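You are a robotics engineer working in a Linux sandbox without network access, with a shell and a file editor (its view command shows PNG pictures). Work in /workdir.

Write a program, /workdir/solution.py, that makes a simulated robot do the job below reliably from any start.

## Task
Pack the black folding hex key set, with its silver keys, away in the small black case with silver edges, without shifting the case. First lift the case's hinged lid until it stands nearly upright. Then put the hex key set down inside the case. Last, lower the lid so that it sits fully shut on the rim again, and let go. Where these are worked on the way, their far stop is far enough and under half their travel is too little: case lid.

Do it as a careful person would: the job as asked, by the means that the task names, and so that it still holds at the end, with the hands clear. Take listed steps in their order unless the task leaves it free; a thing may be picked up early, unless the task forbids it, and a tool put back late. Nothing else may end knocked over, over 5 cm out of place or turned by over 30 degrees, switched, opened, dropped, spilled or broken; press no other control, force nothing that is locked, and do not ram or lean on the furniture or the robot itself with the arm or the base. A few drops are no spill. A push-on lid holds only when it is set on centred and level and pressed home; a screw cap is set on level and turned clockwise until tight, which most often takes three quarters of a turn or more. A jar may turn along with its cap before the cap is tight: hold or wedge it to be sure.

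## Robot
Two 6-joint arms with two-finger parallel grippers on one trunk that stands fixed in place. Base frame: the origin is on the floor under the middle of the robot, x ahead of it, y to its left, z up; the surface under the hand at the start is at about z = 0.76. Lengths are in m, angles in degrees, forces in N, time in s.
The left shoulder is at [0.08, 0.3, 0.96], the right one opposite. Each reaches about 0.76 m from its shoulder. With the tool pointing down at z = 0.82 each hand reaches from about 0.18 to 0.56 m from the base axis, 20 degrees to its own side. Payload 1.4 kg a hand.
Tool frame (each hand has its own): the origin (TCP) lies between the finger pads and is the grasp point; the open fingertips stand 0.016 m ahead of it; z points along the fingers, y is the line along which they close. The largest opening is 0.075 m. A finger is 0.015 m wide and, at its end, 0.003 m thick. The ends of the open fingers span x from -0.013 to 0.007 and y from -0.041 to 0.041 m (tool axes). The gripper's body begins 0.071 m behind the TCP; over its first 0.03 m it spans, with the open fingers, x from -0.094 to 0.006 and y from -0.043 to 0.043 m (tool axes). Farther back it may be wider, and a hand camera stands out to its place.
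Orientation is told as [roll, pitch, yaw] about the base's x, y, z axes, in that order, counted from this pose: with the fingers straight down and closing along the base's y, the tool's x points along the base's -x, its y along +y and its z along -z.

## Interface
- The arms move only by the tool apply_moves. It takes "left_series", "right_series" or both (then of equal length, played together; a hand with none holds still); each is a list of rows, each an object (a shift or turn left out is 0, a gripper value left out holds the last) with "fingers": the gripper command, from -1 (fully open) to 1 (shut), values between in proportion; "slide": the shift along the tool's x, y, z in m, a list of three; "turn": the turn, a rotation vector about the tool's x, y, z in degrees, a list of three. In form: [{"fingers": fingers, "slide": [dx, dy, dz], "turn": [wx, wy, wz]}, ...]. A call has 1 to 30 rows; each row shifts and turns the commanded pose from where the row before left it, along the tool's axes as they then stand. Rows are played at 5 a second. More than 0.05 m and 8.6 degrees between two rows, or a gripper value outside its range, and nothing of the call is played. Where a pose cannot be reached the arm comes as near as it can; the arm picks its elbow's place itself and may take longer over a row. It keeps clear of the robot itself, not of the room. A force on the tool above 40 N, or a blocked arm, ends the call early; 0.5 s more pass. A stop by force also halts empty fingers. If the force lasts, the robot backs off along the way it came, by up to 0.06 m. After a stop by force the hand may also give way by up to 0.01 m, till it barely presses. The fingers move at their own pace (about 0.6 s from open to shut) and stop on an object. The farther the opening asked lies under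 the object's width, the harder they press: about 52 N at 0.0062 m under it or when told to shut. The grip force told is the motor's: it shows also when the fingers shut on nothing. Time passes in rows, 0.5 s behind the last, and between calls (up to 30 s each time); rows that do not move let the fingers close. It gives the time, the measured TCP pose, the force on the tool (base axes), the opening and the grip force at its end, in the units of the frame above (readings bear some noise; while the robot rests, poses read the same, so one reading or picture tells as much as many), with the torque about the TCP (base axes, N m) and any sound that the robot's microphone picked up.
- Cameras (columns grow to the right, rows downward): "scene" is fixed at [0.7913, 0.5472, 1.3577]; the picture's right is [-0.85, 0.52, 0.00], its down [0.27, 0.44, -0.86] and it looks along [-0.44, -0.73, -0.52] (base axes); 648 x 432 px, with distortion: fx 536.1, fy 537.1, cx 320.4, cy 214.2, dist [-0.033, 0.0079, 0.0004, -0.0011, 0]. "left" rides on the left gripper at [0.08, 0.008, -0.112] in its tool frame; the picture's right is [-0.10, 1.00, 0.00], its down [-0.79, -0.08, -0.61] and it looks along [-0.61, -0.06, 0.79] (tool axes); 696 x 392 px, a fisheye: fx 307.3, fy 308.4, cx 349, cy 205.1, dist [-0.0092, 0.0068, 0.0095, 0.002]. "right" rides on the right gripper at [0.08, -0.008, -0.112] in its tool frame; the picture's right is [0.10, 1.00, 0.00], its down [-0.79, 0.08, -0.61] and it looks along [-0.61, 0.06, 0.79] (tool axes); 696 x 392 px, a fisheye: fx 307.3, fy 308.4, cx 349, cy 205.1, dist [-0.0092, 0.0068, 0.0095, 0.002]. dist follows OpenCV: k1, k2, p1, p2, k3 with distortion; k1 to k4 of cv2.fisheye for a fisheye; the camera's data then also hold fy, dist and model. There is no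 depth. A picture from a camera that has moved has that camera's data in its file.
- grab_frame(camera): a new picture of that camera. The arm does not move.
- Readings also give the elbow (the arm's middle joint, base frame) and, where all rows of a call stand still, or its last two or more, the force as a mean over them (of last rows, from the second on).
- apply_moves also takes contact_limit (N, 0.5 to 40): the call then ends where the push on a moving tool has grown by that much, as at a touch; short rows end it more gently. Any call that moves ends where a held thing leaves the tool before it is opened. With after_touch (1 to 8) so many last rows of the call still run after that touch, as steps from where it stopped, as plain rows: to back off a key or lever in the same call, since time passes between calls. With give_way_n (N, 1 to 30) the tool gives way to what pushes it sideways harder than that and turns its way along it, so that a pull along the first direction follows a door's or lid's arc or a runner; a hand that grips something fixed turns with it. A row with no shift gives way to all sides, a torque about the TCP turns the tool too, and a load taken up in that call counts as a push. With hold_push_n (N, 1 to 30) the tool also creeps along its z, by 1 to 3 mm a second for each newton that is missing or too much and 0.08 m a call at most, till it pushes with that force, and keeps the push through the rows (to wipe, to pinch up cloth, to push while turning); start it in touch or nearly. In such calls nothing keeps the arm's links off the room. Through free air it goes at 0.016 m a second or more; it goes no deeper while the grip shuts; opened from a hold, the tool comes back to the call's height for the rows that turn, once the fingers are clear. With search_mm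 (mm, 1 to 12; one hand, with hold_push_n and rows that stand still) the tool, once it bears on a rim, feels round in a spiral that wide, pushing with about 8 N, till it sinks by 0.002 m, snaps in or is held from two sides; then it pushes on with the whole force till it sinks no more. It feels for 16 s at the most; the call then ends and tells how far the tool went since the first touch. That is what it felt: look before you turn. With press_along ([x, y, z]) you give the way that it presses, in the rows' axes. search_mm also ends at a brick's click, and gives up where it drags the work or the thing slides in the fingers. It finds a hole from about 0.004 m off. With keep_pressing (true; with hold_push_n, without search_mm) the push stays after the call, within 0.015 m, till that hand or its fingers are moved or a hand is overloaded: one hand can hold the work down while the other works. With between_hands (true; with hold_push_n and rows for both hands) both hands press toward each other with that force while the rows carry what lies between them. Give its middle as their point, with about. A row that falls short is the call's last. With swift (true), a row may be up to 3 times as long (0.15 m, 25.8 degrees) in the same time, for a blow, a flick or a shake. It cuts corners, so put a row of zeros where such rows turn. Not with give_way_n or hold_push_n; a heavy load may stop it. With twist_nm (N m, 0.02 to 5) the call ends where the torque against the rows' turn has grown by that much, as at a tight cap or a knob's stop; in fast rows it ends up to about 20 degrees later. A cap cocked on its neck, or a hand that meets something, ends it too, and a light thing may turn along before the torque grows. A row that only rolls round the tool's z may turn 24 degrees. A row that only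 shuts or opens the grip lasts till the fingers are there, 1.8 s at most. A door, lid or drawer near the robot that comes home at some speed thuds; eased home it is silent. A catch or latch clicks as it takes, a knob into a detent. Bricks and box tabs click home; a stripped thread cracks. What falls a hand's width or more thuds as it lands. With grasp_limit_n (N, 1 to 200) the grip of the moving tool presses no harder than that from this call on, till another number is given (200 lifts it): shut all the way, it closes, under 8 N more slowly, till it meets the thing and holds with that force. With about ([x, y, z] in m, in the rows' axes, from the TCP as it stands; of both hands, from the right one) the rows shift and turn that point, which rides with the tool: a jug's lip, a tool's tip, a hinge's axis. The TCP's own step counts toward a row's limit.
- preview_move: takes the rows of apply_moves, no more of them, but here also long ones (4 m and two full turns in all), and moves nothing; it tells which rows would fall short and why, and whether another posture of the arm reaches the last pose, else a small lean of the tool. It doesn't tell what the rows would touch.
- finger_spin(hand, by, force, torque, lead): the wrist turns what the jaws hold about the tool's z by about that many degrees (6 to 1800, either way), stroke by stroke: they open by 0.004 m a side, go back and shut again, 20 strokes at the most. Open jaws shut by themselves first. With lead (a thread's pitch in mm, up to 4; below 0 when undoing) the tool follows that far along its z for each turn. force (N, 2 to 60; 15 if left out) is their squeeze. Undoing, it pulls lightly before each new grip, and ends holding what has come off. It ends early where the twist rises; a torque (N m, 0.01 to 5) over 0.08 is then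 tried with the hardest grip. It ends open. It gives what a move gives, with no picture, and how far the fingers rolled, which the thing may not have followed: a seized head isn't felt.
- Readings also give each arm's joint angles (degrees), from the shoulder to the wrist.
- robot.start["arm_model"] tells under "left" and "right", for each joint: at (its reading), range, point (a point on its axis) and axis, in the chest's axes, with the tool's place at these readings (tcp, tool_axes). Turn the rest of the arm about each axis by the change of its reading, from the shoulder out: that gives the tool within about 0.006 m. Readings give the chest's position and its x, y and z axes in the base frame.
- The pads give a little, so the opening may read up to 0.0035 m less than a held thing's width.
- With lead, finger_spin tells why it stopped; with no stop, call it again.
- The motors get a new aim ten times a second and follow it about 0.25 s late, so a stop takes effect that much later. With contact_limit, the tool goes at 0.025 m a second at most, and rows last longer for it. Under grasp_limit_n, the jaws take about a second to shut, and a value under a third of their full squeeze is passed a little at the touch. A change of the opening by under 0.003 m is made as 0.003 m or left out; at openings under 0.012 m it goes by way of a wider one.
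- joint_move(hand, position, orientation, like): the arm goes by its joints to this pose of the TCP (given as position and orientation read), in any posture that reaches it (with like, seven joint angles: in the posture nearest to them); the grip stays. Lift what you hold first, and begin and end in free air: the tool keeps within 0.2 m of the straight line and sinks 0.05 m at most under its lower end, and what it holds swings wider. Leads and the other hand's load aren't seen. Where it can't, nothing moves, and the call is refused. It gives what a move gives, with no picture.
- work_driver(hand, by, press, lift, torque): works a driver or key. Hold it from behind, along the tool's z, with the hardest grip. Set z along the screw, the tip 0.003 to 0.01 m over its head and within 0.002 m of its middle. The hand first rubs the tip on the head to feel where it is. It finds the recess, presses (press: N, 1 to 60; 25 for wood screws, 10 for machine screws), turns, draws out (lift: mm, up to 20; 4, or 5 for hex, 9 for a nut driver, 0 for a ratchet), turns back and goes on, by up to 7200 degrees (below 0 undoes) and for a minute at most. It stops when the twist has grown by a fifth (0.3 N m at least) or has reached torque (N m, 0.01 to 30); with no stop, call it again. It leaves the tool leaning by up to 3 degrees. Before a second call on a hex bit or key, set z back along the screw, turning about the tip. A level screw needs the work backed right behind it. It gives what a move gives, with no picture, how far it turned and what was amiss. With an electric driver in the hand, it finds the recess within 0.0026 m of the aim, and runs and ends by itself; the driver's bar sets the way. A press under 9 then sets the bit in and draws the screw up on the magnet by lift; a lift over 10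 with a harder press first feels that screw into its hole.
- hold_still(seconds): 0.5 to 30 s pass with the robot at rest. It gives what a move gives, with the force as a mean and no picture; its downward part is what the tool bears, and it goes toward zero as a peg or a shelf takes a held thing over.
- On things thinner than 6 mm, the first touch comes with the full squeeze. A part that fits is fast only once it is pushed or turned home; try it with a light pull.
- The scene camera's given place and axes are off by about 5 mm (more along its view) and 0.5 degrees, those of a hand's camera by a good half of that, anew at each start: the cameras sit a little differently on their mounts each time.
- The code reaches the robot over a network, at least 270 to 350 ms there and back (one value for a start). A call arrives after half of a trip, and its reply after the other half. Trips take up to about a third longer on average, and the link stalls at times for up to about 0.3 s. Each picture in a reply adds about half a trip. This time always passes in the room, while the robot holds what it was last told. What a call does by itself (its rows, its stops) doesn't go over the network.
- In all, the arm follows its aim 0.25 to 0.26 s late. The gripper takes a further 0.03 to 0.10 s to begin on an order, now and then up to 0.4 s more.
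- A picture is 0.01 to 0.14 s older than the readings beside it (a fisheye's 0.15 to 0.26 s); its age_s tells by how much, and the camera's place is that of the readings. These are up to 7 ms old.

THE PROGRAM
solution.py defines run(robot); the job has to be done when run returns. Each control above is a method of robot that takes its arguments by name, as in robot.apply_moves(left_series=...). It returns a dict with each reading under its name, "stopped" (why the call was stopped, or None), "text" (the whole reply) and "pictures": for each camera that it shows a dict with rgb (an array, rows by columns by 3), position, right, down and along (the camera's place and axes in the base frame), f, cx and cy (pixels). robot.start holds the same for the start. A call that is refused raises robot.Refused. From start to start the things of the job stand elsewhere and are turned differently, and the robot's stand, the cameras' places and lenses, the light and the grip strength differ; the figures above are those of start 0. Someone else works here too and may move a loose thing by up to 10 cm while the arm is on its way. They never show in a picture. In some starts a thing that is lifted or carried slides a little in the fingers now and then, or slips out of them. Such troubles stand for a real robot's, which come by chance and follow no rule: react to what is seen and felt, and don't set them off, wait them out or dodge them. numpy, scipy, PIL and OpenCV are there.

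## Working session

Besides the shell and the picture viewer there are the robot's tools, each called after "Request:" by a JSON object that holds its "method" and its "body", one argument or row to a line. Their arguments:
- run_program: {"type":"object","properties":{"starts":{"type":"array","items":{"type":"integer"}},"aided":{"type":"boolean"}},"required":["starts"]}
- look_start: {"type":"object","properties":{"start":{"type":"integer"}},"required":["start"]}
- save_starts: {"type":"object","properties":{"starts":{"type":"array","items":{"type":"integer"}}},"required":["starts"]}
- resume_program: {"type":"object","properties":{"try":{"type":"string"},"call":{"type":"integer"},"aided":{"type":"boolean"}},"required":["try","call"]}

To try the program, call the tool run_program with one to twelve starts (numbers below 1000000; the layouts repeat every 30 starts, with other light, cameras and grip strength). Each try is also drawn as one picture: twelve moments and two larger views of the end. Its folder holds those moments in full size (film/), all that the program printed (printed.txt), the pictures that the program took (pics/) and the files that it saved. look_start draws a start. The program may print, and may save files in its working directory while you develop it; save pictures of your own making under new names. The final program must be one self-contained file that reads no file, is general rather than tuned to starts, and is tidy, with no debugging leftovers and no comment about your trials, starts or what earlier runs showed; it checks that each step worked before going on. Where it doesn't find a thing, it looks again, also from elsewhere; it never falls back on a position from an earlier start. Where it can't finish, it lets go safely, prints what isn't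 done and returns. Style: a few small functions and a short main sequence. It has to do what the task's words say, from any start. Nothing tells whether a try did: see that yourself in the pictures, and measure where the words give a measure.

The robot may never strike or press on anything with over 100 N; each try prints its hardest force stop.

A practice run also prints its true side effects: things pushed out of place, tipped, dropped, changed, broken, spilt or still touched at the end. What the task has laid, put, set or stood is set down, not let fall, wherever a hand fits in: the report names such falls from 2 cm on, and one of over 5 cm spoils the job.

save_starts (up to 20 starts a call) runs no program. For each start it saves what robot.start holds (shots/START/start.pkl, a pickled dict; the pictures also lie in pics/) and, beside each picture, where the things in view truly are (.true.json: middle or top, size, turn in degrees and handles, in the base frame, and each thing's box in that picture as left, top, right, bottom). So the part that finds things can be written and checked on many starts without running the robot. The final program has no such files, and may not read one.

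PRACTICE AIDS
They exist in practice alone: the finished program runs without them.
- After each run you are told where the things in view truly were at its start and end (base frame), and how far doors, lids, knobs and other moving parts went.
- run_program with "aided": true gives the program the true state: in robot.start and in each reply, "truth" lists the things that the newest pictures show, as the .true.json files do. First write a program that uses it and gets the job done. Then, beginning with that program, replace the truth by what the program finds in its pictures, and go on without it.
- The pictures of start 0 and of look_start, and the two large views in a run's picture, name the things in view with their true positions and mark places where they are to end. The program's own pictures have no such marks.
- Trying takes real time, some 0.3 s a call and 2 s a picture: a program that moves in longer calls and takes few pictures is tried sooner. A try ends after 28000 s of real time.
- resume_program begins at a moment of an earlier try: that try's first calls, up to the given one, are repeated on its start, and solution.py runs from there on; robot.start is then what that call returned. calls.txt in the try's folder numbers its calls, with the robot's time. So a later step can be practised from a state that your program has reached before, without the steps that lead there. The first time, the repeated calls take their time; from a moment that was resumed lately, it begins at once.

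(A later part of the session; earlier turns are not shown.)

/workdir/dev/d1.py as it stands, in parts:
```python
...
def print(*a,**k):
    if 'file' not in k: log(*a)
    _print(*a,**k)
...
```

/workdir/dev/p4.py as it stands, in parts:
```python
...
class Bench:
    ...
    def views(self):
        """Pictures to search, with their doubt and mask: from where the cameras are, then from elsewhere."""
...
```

```bash
cd /workdir/runs/; cut -c1-150 015_start8/log.txt | sed -n 1,72p | sed 's/hex \[.*//' ; sed -n '/^\[33\]/,/^\[47\]/p' 015_start11/log.txt | sed 's/hex \[.*//'
```

```text
[3] search case 0 q0.86 [720.8 55.3 759.4 93.1 0.1 -0.1 -0.0 0.0]
[3] plan pinch left 2.9 86.0 [-81.6 -4.2 0.6 -0.1]
[4] l grip 0.075 {} -> 0.0749 lid -0 case [0.0 0.0 0.0] y0 
[6] l travel [-26.0 54.0 34.0 35.0 11.0 -1.0] [0.0 0.8 -1.3 0.5 0.0 -0.2]
[7] l case 12 q0.76 [] [7.3 7.8 -1.1 -0.4 -1.9 1.2 -0.3 0.0] a0.0 lid -0 case [0.0 0.0 0.0] y0 
[7] plan pinch left 3.1 86.0 [-83.0 -4.3 0.5 -0.1]
[8] l grip 0.034 {} -> 0.0343 lid -0 case [0.0 0.0 0.0] y0 
[10] l travel [-27.0 69.0 36.0 -20.0 25.0 -6.0] [0.1 -0.1 0.2 0.0 -0.1 -0.1]
[11]   move [-1.4 -1.8 -4.1] 34.3 [-8.0 4.5 1.4] lid -0 case [0.0 0.0 0.0] y0 
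[12] l case 3 q0.62 [] [4.6 0.2 0.6 -0.2 -0.3 -0.1 -0.3 0.0] a0.0 lid -0 case [0.0 0.0 0.0] y0 
[13]   move [0.4 0.5 0.4] 34.3 [-11.3 4.9 0.7] lid -0 case [0.0 0.0 0.0] y0 
[14] l case 3 q0.62 [] [1.0 0.3 0.3 -0.1 -0.1 -0.0 -0.1 0.0] a0.0 lid -0 case [0.0 0.0 0.0] y0 
[15]   move [-0.6 0.8 -1.3] 34.3 [-15.4 7.9 2.8] lid -0 case [0.0 0.0 0.0] y0 
[16]   move [0.4 -0.1 3.6] 34.3 [-6.1 2.6 1.5] lid -0 case [0.0 0.0 0.0] y0 
[17] l grip 0 {'force': 6} -> 0.0198 lid -0 case [0.0 0.0 0.0] y0 
[18]   move [-0.7 -2.5 -6.2] 19.8 [-1.3 1.2 0.0] lid -0 case [2.2 3.9 0.0] y-1 
[19]   move [0.2 0.3 -12.1] 19.8 [0.3 0.7 -2.7] lid 1 case [3.4 6.8 0.0] y-1 
[20]   move [-2.4 0.1 -5.6] 19.8 [10.5 -4.5 -2.6] lid 12 case [4.4 7.8 0.0] y-2 
[21]   move [-1.2 1.9 -4.1] 19.8 [9.9 -5.1 -3.8] lid 19 case [5.4 7.7 0.0] y-2 
[22]   move [-1.3 0.6 -1.0] 19.8 [15.6 -7.3 -4.5] lid 26 case [5.4 7.7 0.0] y-1 
[23]   move [0.7 2.2 -1.7] 19.8 [15.7 -8.6 -3.8] lid 32 case [5.4 7.7 0.0] y-1 
[24]   move [-0.3 0.4 -0.9] 19.8 [9.5 -4.3 -2.6] lid 39 case [5.4 7.7 0.0] y-1 
[25]   move [0.8 0.6 -0.7] 19.8 [7.9 -4.2 -3.0] lid 46 case [5.4 7.7 0.0] y-1 
[26]   move [-0.2 0.8 1.1] 19.8 [2.1 -1.2 -2.8] lid 53 case [5.4 7.7 0.0] y-1 
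[27]   move [1.0 0.2 2.0] 19.8 [6.0 -3.1 -3.0] lid 58 case [4.4 7.8 0.0] y-2 
[28]   move [1.8 0.9 2.6] 19.8 [7.9 -2.9 -2.4] lid 64 case [4.4 7.8 0.0] y-2 
[29] STOP stopped in row 4 (left hand): the held thing left the tool; the commanded pose is now the measured one
[29] trying again: stopped in row 4 (left hand): the held thing left the tool; the commanded pose is now the measured one
[30] l grip 0.034 {} -> 0.0341 lid 66 case [4.5 8.8 0.0] y-2 
[31]   move [-0.4 0.0 -1.9] 34.1 [0.5 0.4 -1.7] lid 66 case [4.5 8.8 0.0] y-2 
[31] plan pinch left 0.0 86.0 [-67.7 -0.1 0.4 0.0]
[32] l grip 0.075 {} -> 0.0749 lid 66 case [4.5 8.8 0.0] y-2 
[34] l travel [-24.0 47.0 37.0 41.0 10.0 -15.0] [0.3 0.1 -0.4 0.6 -0.3 0.0]
[35] l case 12 q0.83 [0.82] [-14.7 3.5 -1.9 -0.3 0.3 0.1 -0.0 -3.1] a66.9 lid 66 case [4.5 8.8 0.0] y-2 
[35] plan pinch left 0.0 86.0 [-66.9 -0.1 0.3 0.0]
[36] l grip 0.034 {} -> 0.0343 lid 66 case [4.5 8.8 0.0] y-2 
[38] l travel [-31.0 49.0 47.0 8.0 28.0 -16.0] [-0.1 0.1 -0.2 -0.3 0.3 0.1]
[39]   move [-1.1 0.2 -6.5] 34.3 [-13.0 6.6 -2.1] lid 66 case [4.5 8.8 0.0] y-2 
[40] l case 3 q0.85 [] [3.1 0.2 -1.4 -0.3 0.6 -0.2 -0.3 -1.4] a65.5 lid 66 case [4.5 8.8 0.0] y-2 
[41]   move [-0.4 -0.3 2.6] 34.3 [-8.0 3.8 -0.9] lid 66 case [4.5 8.8 0.0] y-2 
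[42] l case 3 q0.84 [] [0.1 -0.3 0.5 -0.3 0.1 -0.0 -0.2 0.6] a66.1 lid 66 case [4.5 8.8 0.0] y-2 
[44]   move [0.1 -3.0 0.1] 34.3 [-4.2 3.3 -1.4] lid 66 case [4.5 8.8 0.0] y-2 
[45]   move [-1.6 0.6 2.2] 34.1 [-3.5 0.7 1.4] lid 65 case [4.4 7.8 0.0] y-2 
[46] l grip 0 {'force': 6} -> 0.0198 lid 63 case [5.5 8.7 0.0] y-2 
[47]   move [4.9 -1.2 -0.3] 19.8 [8.7 -4.3 0.3] lid 64 case [5.5 8.7 0.0] y-3 
[48]   move [-1.3 -0.7 -0.8] 19.8 [7.8 -4.8 0.4] lid 76 case [5.5 8.7 0.0] y-3 
[49]   move [-1.7 -0.0 -0.3] 19.8 [12.4 -7.8 0.0] lid 82 case [5.5 9.7 0.0] y-3 
[50] l grip 0.034 {} -> 0.0338 lid 82 case [5.5 9.7 0.0] y-3 
[51]   move [-0.3 4.1 -4.3] 33.8 [6.4 -4.1 -0.2] lid 82 case [5.5 9.7 0.0] y-3 
[53] l travel [-25.0 39.0 51.0 33.0 10.0 -16.0] [-0.1 -0.1 -0.5 0.5 -0.0 0.0]
[54] l case 12 q0.79 [0.78] [-5.0 0.9 0.8 0.0 -0.4 0.0 0.0 -1.2] a82.8 lid 82 case [5.5 9.7 0.0] y-3 
[55] l grip 0.034 {} -> 0.0338 lid 82 case [5.5 9.7 0.0] y-3 
[56] search hex key set 0 q0.89 [549.3 -17.9 760.0 94.5 -0.1 0.0 0.0 0.0]
[56] pickplan left 39.3 [36.7 32.5 0.9 5.3 -14.2 -18.8 -70.8 6.6 -9.7]
[56] pickplan right 31.4 [-37.0 -15.9 -0.1 -14.4 21.2 33.6 -80.1 -25.3 -16.8]
[57] r grip 0.075 {} -> 0.0749 lid 82 case [5.5 9.7 0.0] y-3 
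[60] r travel [25.0 43.0 55.0 51.0 -0.0 100.0] [0.0 0.0 -0.5 -0.2 0.2 0.0]
[61] r hex  12 q0.82 [] [0.4 -6.1 -9.4 -0.5 0.4 1.5 -1.6 0.0] a0.0 lid 82 case [5.5 9.7 0.0] y-3 
[61] pickplan right 31.5 [-37.0 -19.5 -0.6 -4.3 18.1 9.1 -73.5 -15.7 -10.4]
[62] r grip 0.05 {} -> 0.0499 lid 82 case [5.5 9.7 0.0] y-3 
[64] r travel [16.0 61.0 40.0 57.0 19.0 104.0] [-0.2 0.3 -0.4 0.0 0.2 -0.2]
[66]   move [-0.4 -1.2 -2.7] 49.9 [-8.1 -1.9 0.4] lid 82 case [5.5 9.7 0.0] y-3 
[67] r hex  3 q0.64 [] [8.1 0.4 3.5 -0.1 0.1 -0.2 -0.3 0.0] a0.0 lid 82 case [5.5 9.7 0.0] y-3 
[68]   move [-0.0 0.0 0.6] 49.9 [-9.4 -1.5 0.1] lid 82 case [5.5 9.7 0.0] y-3 
[69] r hex  3 q0.70 [] [1.7 -0.8 0.6 0.1 0.0 -0.1 -0.0 0.0] a0.0 lid 82 case [5.5 9.7 0.0] y-3 
[71]   move [-0.5 -0.3 1.2] 49.9 [-2.6 -0.3 1.9] lid 82 case [5.5 9.7 0.0] y-3 
[72] r grip 0 {'force': 30} -> 0.0307 lid 82 case [5.5 9.7 0.0] y-3 
[73] l grip 0.034 {} -> 0.0338 lid 82 case [5.5 9.7 0.0] y-3 
[74]   move [-2.2 -1.2 -10.2] 30.7 [8.7 1.8 -3.0] lid 82 case [5.5 9.7 0.0] y-3 
[75] r load q0.76 [] [1.3 -0.4 -0.1 -0.2 -0.4 -0.2]  lid 82 case [5.5 9.7 0.0] y-3 
[75] placing [14.3 24.2 -70.5 -23.5 -8.6] low 102 mid [-23.5 -8.6 137.1]
[77] r travel [25.0 52.0 31.0 40.0 4.0 77.0] [0.1 -0.3 -0.0 -0.2 -0.0 -0.2]
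[33] l grip 0 {'force': 6} -> 0.0198 lid -0 case [86.6 17.6 0.0] y-2 
[34]   move [0.3 1.7 -7.1] 19.9 [6.5 -1.0 -1.1] lid 0 case [87.2 18.4 0.0] y-2 
[35]   move [-0.8 1.9 -7.8] 19.8 [8.7 -0.9 -1.3] lid 2 case [87.2 18.4 0.0] y-2 
[36]   move [-0.1 0.9 -1.4] 19.7 [2.8 -0.1 -2.8] lid 14 case [87.2 18.4 0.0] y-2 
[37]   move [-0.6 0.9 0.6] 19.7 [0.3 1.0 -3.7] lid 22 case [88.0 17.8 0.0] y-2 
[38]   move [0.5 -0.9 4.1] 19.8 [-13.0 3.4 -1.0] lid 33 case [87.5 17.0 0.0] y-1 
[39]   move [-0.5 -0.6 3.7] 19.8 [-7.6 3.3 -0.2] lid 38 case [87.5 17.0 0.0] y-1 
[40]   move [0.6 -1.9 3.9] 19.8 [-11.5 3.8 -1.1] lid 43 case [88.0 17.8 1.0] y-1 
[41]   move [-0.2 0.3 4.3] 19.8 [5.1 -0.6 0.8] lid 52 case [87.5 17.0 0.0] y-1 
[42]   move [0.6 -1.7 3.5] 19.8 [3.9 0.1 1.7] lid 52 case [87.7 19.2 2.0] y-1 
[43]   move [0.1 -0.2 2.0] 19.8 [-3.0 2.7 1.2] lid 52 case [88.0 21.4 3.0] y-1 
[44]   move [0.5 -0.1 1.5] 19.7 [-8.4 3.4 -0.2] lid 52 case [87.5 24.2 5.0] y-1 
[45]   move [0.3 -0.3 0.9] 19.8 [-9.9 3.6 0.7] lid 53 case [88.3 27.3 7.0] y-1 
[46]   move [0.3 -0.5 2.2] 19.8 [-13.5 5.4 1.4] lid 53 case [87.8 30.0 8.0] y-1 
[47] l grip 0.034 {} -> 0.0338 lid 34 case [87.4 13.4 0.0] y-1 
```

View /workdir/runs/015_start8/film.png

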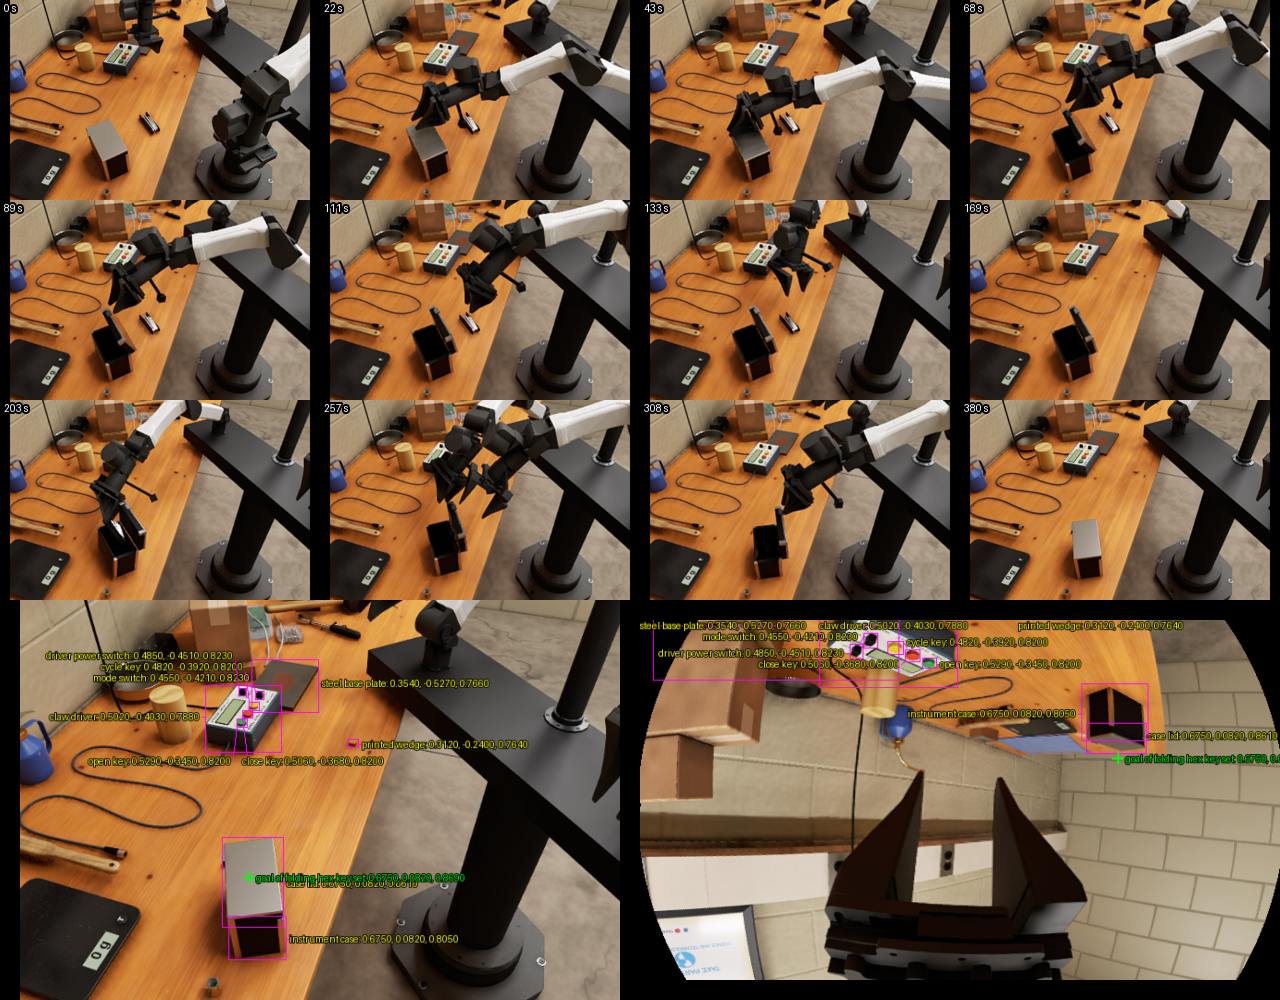

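```bash
cd /workdir/runs/; sed -n '/^\[77\]/,/^\[135\]/p' 015_start8/log.txt | cut -c1-175 | sed 's/; the commanded.*//' | grep -v "trying again"
```

```text
[77] r travel [25.0 52.0 31.0 40.0 4.0 77.0] [0.1 -0.3 -0.0 -0.2 -0.0 -0.2]
[78] r case 12 q0.79 [0.77] [-5.9 -6.7 -8.8 -0.2 0.3 0.7 -0.0 -9.2] a74.8 lid 82 case [5.5 9.7 0.0] y-3 hex [-9.0 119.0 202.0] y23 t53
[79] r load q0.64 [] [-0.6 -0.1 -0.6 -0.0 1.5 -0.2]  lid 82 case [5.5 9.7 0.0] y-3 hex [-9.0 119.0 202.0] y23 t53
[79] placing [13.6 31.8 -69.5 -24.3 -13.7] low 102 mid [-24.3 -13.7 141.4]
[81] STOP stopped in row 13 (right hand): the arm was blocked
[82] l grip 0.034 {} -> 0.0338 lid 82 case [5.5 9.7 0.0] y-3 hex [-10.0 -18.0 255.0] y3 t85
[83] r load q0.74 [] [-0.1 -0.1 1.1 0.2 0.4 0.1]  lid 82 case [5.5 9.7 0.0] y-3 hex [-11.0 -16.0 241.0] y4 t84
[83] placing [12.1 34.4 -71.7 -26.6 -19.5] low 102 mid [-26.6 -19.5 142.6]
[85] r travel [26.0 52.0 32.0 40.0 1.0 68.0] [-0.1 -1.5 3.3 -2.1 0.0 -0.0]
[86] r case 12 q0.87 [0.86] [6.5 -4.5 -3.0 0.2 -0.1 0.5 -0.0 -5.5] a78.5 lid 82 case [5.5 9.7 0.0] y-3 hex [-12.0 131.0 177.0] y29 t56
[87] r load q0.69 [] [0.1 0.1 -0.0 -0.4 -0.5 -0.1]  lid 82 case [5.5 9.7 0.0] y-3 hex [-12.0 131.0 177.0] y29 t56
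[87] placing [14.9 22.7 -69.7 -23.6 -13.5] low 102 mid [-23.6 -13.5 136.2]
[90] r travel [19.0 80.0 3.0 21.0 6.0 72.0] [0.2 -2.3 5.1 -3.3 -0.7 -0.1]
[91] r case 3 q0.70 [] [10.5 5.7 4.8 0.5 0.6 -0.5 -0.2 -6.2] a72.3 lid 82 case [5.5 9.7 0.0] y-3 hex [-29.0 3.0 146.0] y12 t73
[91] placing [14.9 22.7 -69.7 -23.6 -13.5] low 170 mid [-23.6 -13.5 204.1]
[93]   move [-22.6 -6.0 -49.5] 30.7 [-2.0 -1.1 10.0] lid 88 case [5.1 21.8 2.0] y0 hex [-25.8 5.4 94.0] y15 t62
[94] STOP stopped in row 24 (right hand): the arm was blocked (hand on something outside)
[95] l grip 0.034 {} -> 0.0338 lid 88 case [4.2 22.8 2.0] y-1 hex [-26.8 5.9 97.0] y15 t64
[96]   move [-42.6 -14.7 -119.0] 30.7 [1.2 0.3 1.5] lid 88 case [-1.9 40.2 2.0] y-1 hex [-26.7 9.9 94.0] y16 t60
[97] r load q0.01 [] [0.0 0.0 0.0 0.0 0.0 0.0]  lid 88 case [-3.7 43.3 2.0] y-2 hex [-25.9 8.5 93.0] y17 t59
[97] placing [13.7 27.6 -80.1 -24.1 -17.9] low 102 mid [-24.1 -17.9 138.3]
[98] TEXT ['right hand out of reach, approached as far as the arm can: row 4 (row 4: the arm is stretched; short by 0.035 m and 3.0 degrees)']
[99] TEXT ['right hand out of reach, approached as far as the arm can: row 1 (row 1: the arm is stretched; short by 0.023 m and 2.0 degrees)']
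[100] TEXT ['right hand out of reach, approached as far as the arm can: row 1 (row 1: the arm is stretched; short by 0.021 m and 4.0 degrees)']
[100] r travel [23.0 55.0 31.0 37.0 6.0 76.0] [-3.7 19.7 -27.3 -3.3 -0.7 -3.6]
[101] r case 12 q0.51 [0.49] [-31.9 -15.7 6.1 -0.6 -0.1 0.0 0.0 -2.3] a81.7 lid 88 case [-3.8 42.3 0.0] y-3 hex [-24.0 -6.0 151.0] y17 t63
[102] r load q0.02 [] [0.1 0.0 -0.1 -0.0 0.2 0.0]  lid 88 case [-3.8 42.3 0.0] y-3 hex [-28.0 2.0 124.0] y18 t61
[102] placing [26.3 28.4 -70.0 -19.8 -11.0] low 102 mid [-19.8 -11.0 139.5]
[103] TEXT ['right hand out of reach, approached as far as the arm can: row 1 (row 1: the arm is stretched; short by 0.043 m and 5.0 degrees)']
[104] TEXT ['right hand out of reach, approached as far as the arm can: row 2 (row 2: the arm is stretched; short by 0.005 m and 3.0 degrees)']
[104] r travel [18.0 73.0 12.0 19.0 15.0 62.0] [1.4 -1.0 -2.3 16.4 -14.9 14.7]
[105] r case 3 q0.63 [] [3.0 1.1 -0.6 -0.0 0.2 -0.2 -0.2 1.6] a83.3 lid 88 case [-3.8 42.3 0.0] y-3 hex [-45.0 2.0 134.0] y12 t59
[106] TEXT ['right hand out of reach, approached as far as the arm can: row 3 (row 3: the arm is stretched; short by 0.011 m and 7.0 degrees)']
[108] TEXT ['right hand out of reach, approached as far as the arm can: row 2 (row 2: the arm is stretched; short by 0.011 m and 7.0 degrees)']
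[109]   move [-23.4 -37.1 -13.6] 30.7 [-1.4 0.2 0.4] lid 88 case [-5.6 46.4 0.0] y-6 hex [-50.8 -5.7 133.0] y12 t57
[110] TEXT ['right hand out of reach, approached as far as the arm can: row 3 (row 3: the arm is stretched; short by 0.004 m and 3.0 degrees)']
[111]   move [-24.7 -46.5 -5.3] 30.7 [-5.4 -1.2 -1.6] lid 88 case [-5.6 46.4 0.0] y-6 hex [-60.7 -7.2 140.0] y7 t55
[112] r grip 0.039 {} -> 0.0387 lid 88 case [-6.6 46.4 0.0] y-6 hex [-10.0 -0.5 20.0] y18 t90
[113] l grip 0.034 {} -> 0.0338 lid 88 case [-6.6 46.4 0.0] y-6 hex [-10.0 -0.5 20.0] y18 t90
[114] TEXT ['right hand out of reach, approached as far as the arm can: row 2 (row 2: the arm is stretched; short by 0.007 m and 5.0 degrees)']
[114]   move [-33.7 -58.0 -17.1] 38.7 [5.0 1.1 -0.6] lid 88 case [-6.6 46.4 0.0] y-6 hex [-10.0 -0.5 20.0] y18 t90
[115] l grip 0.034 {} -> 0.0338 lid 88 case [-6.6 46.4 0.0] y-6 hex [-10.0 -0.5 20.0] y18 t90
[115] plan push left 0.6 -3.0 [-2.7 37.9 98.5 -0.0 1.0]
[116] l grip 0.075 {} -> 0.0749 lid 88 case [-6.6 46.4 0.0] y-6 hex [-10.0 -0.5 20.0] y18 t90
[117] TEXT ['right hand out of reach, approached as far as the arm can: row 1 (row 1: the arm is stretched; short by 0.004 m and 4.0 degrees)']
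[120] l travel [-25.0 32.0 66.0 29.0 0.0 96.0] [-0.0 0.2 -0.0 0.1 0.6 0.1]
[121] l case 12 q0.67 [0.45] [-18.2 19.7 -4.9 -8.2 -0.1 -0.6 -1.0 1.6] a85.6 lid 88 case [8.5 46.6 0.0] y-12 hex [-10.0 -0.6 20.0] y18 t90
[121] plan push left 0.6 -3.0 [-1.2 41.3 70.2 -0.0 0.6]
[122] l grip 0 {} -> 0.0156 lid 88 case [8.5 46.6 0.0] y-12 hex [-10.0 -0.6 20.0] y18 t90
[123] TEXT ['right hand out of reach, approached as far as the arm can: row 1 (row 1: the arm is stretched; short by 0.039 m and 6.0 degrees)']
[124] TEXT ['right hand out of reach, approached as far as the arm can: row 3 (row 3: the arm would meet the other arm; short by 0.012 m and 2.0 degrees)']
[125] TEXT ['left hand out of reach, approached as far as the arm can: row 3 (row 3: the arm would meet the other arm; short by 0.006 m and 4.0 degrees)']
[126] l travel [-27.0 31.0 80.0 7.0 2.0 66.0] [1.3 0.3 -13.4 24.0 2.4 28.5]
[127] TEXT ['left hand out of reach, approached as far as the arm can: row 1 (row 1: the arm would meet the other arm; short by 0.005 m and 5.0 degrees)']
[128]   move [-5.7 19.0 48.1] 0.0 [2.9 -0.6 3.3] lid 88 case [26.7 50.7 0.0] y-21 hex [-10.4 -0.2 20.0] y17 t90
[129] l case 3 q0.11 [] [-3.2 1.7 -2.5 0.0 0.2 0.5 0.1 2.0] a87.7 lid 88 case [26.7 50.7 0.0] y-21 hex [-10.4 -0.2 20.0] y17 t90
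[130] l grip 0.034 {} -> 0.0338 lid 88 case [26.7 50.7 0.0] y-21 hex [-10.4 -0.2 20.0] y17 t90
[131] TEXT ['left hand out of reach, approached as far as the arm can: row 1 (row 1: the arm would meet the other arm; short by 0.007 m and 7.0 degrees)']
[131]   move [8.4 -10.5 7.0] 33.8 [1.8 -0.3 3.4] lid 88 case [26.7 50.7 0.0] y-21 hex [-10.4 -0.2 20.0] y17 t90
[131] plan push left 0.6 -3.0 [-1.2 41.3 70.2 -0.0 0.6]
[132] l grip 0.075 {} -> 0.0718 lid 88 case [26.7 50.7 0.0] y-21 hex [-10.4 -0.2 20.0] y17 t90
[133] STOP stopped in row 1 (left hand): the arm was blocked (hand on the other arm)
[133] TEXT ['right hand out of reach, approached as far as the arm can: row 1 (row 1: the arm would meet the other arm; short by 0.044 m and 7.0 degrees)']
[133] plan push left 0.6 -3.0 [-1.2 41.3 70.2 -0.0 0.6]
[134] l grip 0.075 {} -> 0.0744 lid 88 case [26.7 50.7 0.0] y-21 hex [-10.4 -0.2 20.0] y17 t90
[137] l travel [-25.0 30.0 67.0 30.0 1.0 70.0] [0.1 -0.4 -0.2 0.1 -0.1 -0.0]
[138] l case 12 q0.60 [0.52] [-5.6 23.6 1.8 -7.6 0.6 -0.5 -0.8 1.9] a85.9 lid 88 case [26.7 50.7 0.0] y-21 hex [-10.4 -0.2 20.0] y17 t90
[138] plan pinch left 0.3 -3.0 [-54.3 -0.2 0.6 -0.0]
[139] l grip 0.034 {} -> 0.0343 lid 88 case [26.7 50.7 0.0] y-21 hex [-10.4 -0.2 20.0] y17 t90
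[141] l travel [-25.0 29.0 75.0 8.0 5.0 -5.0] [-0.2 -0.2 0.1 -0.3 0.2 -0.2]
[142]   move [-1.4 1.7 0.4] 34.3 [-6.0 2.2 0.7] lid 88 case [26.7 50.7 0.0] y-21 hex [-10.4 -0.2 20.0] y17 t90
[143] l case 3 q0.75 [] [-1.6 -1.0 1.6 -0.5 -0.3 0.1 -0.3 0.6] a86.5 lid 88 case [26.7 50.7 0.0] y-21 hex [-10.4 -0.2 20.0] y17 t90
[144]   move [3.1 -0.8 3.0] 34.3 [1.6 -1.7 2.1] lid 88 case [26.7 50.7 0.0] y-21 hex [-10.4 -0.2 20.0] y17 t90
[145] l case 3 q0.74 [] [-0.4 0.2 1.5 -0.3 -0.2 0.1 -0.1 0.2] a86.6 lid 88 case [26.7 50.7 0.0] y-21 hex [-10.4 -0.2 20.0] y17 t90
[147]   move [-0.0 1.3 -0.5] 34.3 [-2.5 0.5 1.2] lid 88 case [26.7 50.7 0.0] y-21 hex [-10.4 -0.2 20.0] y17 t90
[148]   move [-2.3 -0.0 -0.6] 34.3 [-5.2 2.7 -0.4] lid 86 case [26.7 50.7 0.0] y-21 hex [-10.4 -0.2 20.0] y17 t90
[149] l grip 0 {'force': 6} -> 0.0198 lid 85 case [26.7 51.7 0.0] y-21 hex [-10.4 -0.2 20.0] y18 t90
[150]   move [0.7 -0.4 1.0] 19.8 [-5.1 2.8 0.2] lid 79 case [26.7 51.7 0.0] y-21 hex [-10.4 -0.2 20.0] y18 t90
[151]   move [0.5 -1.1 0.8] 20.0 [-7.2 2.1 0.5] lid 72 case [26.7 51.7 0.0] y-21 hex [-10.4 -0.2 20.0] y18 t90
[152]   move [-0.5 -0.7 1.7] 20.0 [-6.6 1.7 -0.7] lid 65 case [26.7 51.7 0.0] y-21 hex [-10.4 -0.2 20.0] y18 t90
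[153]   move [-0.3 -0.5 1.8] 19.8 [-7.2 1.7 0.2] lid 58 case [26.7 51.7 0.0] y-21 hex [-10.4 -0.2 20.0] y18 t90
[154]   move [-0.7 -1.8 1.8] 19.8 [-7.4 1.9 -0.2] lid 51 case [26.7 51.7 0.0] y-21 hex [-10.1 -1.2 20.0] y18 t90
[155]   move [0.4 -1.6 1.4] 19.8 [-12.6 3.8 0.1] lid 43 case [26.7 51.7 0.0] y-21 hex [-10.1 -1.2 20.0] y18 t90
[156]   move [-0.3 -1.9 2.1] 19.8 [-8.5 2.4 -0.3] lid 36 case [26.7 51.7 0.0] y-21 hex [-10.4 -0.2 20.0] y18 t90
[157]   move [0.5 -2.4 0.7] 19.8 [-7.7 1.6 -0.2] lid 28 case [26.7 51.7 0.0] y-21 hex [-10.1 -1.2 20.0] y18 t90
[158] STOP stopped in row 5 (left hand): the held thing left the tool
[159] l grip 0.034 {} -> 0.0341 lid 18 case [26.7 51.7 0.0] y-21 hex [-10.1 -1.2 20.0] y18 t90
[160]   move [-0.7 -1.2 -4.5] 34.1 [8.2 -2.8 -0.3] lid 18 case [26.7 51.7 0.0] y-21 hex [-10.1 -1.2 20.0] y18 t90
[160] plan pinch left 0.3 -3.0 [-55.5 -0.0 0.6 -0.0]
[161] l grip 0.075 {} -> 0.0746 lid 18 case [26.7 51.7 0.0] y-21 hex [-10.1 -1.2 20.0] y18 t90
[163] l travel [-21.0 43.0 47.0 40.0 3.0 -4.0] [-0.0 -0.3 -0.5 0.5 -0.0 -0.0]
[164] l case 12 q0.81 [0.81] [-0.1 -2.1 2.5 0.5 -0.3 0.2 0.1 -8.4] a16.6 lid 18 case [26.7 51.7 0.0] y-21 hex [-10.1 -1.2 20.0] y18 t90
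[164] plan pinch left 0.3 -3.0 [-56.7 -0.3 0.4 -0.0]
[165] l grip 0.034 {} -> 0.0338 lid 18 case [26.7 51.7 0.0] y-21 hex [-10.1 -1.2 20.0] y18 t90
[167] l travel [-23.0 53.0 40.0 16.0 3.0 -4.0] [-0.4 0.6 -0.2 -0.2 0.6 -0.0]
[168]   move [-0.2 -0.1 1.2] 33.8 [-6.8 2.4 0.0] lid 18 case [26.7 51.7 0.0] y-21 hex [-10.1 -1.2 20.0] y18 t90
[169] l case 3 q0.60 [] [-0.2 -1.2 1.9 -0.4 0.2 0.0 -0.2 0.1] a16.7 lid 18 case [26.7 51.7 0.0] y-21 hex [-10.1 -1.2 20.0] y18 t90
[170]   move [0.9 -2.1 0.9] 33.8 [-11.7 5.2 -0.3] lid 18 case [26.7 51.7 0.0] y-21 hex [-10.1 -1.2 20.0] y18 t90
[171] l case 3 q0.56 [] [-0.8 -2.9 0.3 -0.1 -0.1 0.0 -0.0 -0.1] a16.6 lid 18 case [26.7 51.7 0.0] y-21 hex [-10.1 -1.2 20.0] y18 t90
[172]   move [-0.1 -0.6 0.9] 33.8 [0.5 1.1 0.8] lid 18 case [26.7 51.7 0.0] y-21 hex [-10.1 -1.2 20.0] y18 t90
[173]   move [0.3 2.0 0.5] 33.8 [-7.0 2.8 0.1] lid 15 case [26.7 51.7 0.0] y-21 hex [-10.1 -1.2 20.0] y18 t90
[174] l grip 0 {'force': 6} -> 0.02 lid 14 case [26.7 51.7 0.0] y-21 hex [-10.4 -0.2 20.0] y18 t90
[175]   move [-0.4 -1.5 0.5] 20.0 [-7.5 4.3 0.7] lid 8 case [26.7 51.7 0.0] y-21 hex [-10.4 -0.2 20.0] y18 t90
[176]   move [1.0 1.4 -1.5] 20.0 [2.5 -1.9 1.3] lid 0 case [26.7 51.7 0.0] y-21 hex [-10.4 -0.2 20.0] y18 t90
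[177]   move [0.6 -1.6 7.8] 20.0 [6.2 -1.8 1.3] lid -0 case [25.6 49.7 1.0] y-21 hex [-9.8 1.0 20.0] y18 t91
[178] l grip 0.034 {} -> 0.0338 lid -0 case [25.7 50.7 0.0] y-21 hex [-9.5 0.1 20.0] y17 t90
[179]   move [-1.6 0.2 -12.0] 33.8 [3.3 -1.8 -2.5] lid -0 case [25.7 51.7 0.0] y-21 hex [-8.5 0.4 20.0] y17 t90
[181] l travel [-21.0 46.0 43.0 41.0 2.0 -4.0] [-0.0 0.5 0.4 -0.2 -0.0 -0.2]
[182] l case 12 q0.88 [0.88] [1.6 6.2 -1.6 0.4 -0.2 0.2 0.1 -13.0] a-1.0 lid -0 case [25.7 51.7 0.0] y-21 hex [-8.5 0.4 20.0] y17 t90
[184] l travel [0.0 -48.0 118.0 48.0 0.0 0.0] [0.3 -0.2 0.3 0.2 0.0 0.3]
[184] end lid -0 case [25.7 51.7 0.0] y-21 hex [-8.5 0.4 20.0] y17 t90
```

```bash
cd /workdir/runs; python3 -c "
import cv2,numpy as np
a=cv2.imread('015_start21/views.png');b=cv2.imread('015_start11/views.png');print(a.shape,b.shape)
def cell(im,i): return im[i//6*320:i//6*320+320,i%6*320:i%6*320+320]
c=[cell(a,i) for i in (4,5,6,7,8,9)];d=[cell(b,i) for i in (1,2,8,9,10,11)]
cv2.imwrite('/workdir/viz/a.png',np.vstack([np.hstack(c),np.hstack(d)]))"; ls 015_start21/pics | head -30
```

```text
(1600, 1920, 3) (1600, 1920, 3)
000_left.json
000_left.png
000_right.json
000_right.png
000_scene.json
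000_scene.png
003_scene.json
003_scene.png
009_right.json
009_right.png
015_right.json
015_right.png
018_right.json
018_right.png
036_right.json
036_right.png
042_right.json
042_right.png
045_right.json
045_right.png
068_right.json
068_right.png
074_right.json
074_right.png
081_right.json
081_right.png
083_right.json
083_right.png
100_right.json
100_right.png
```

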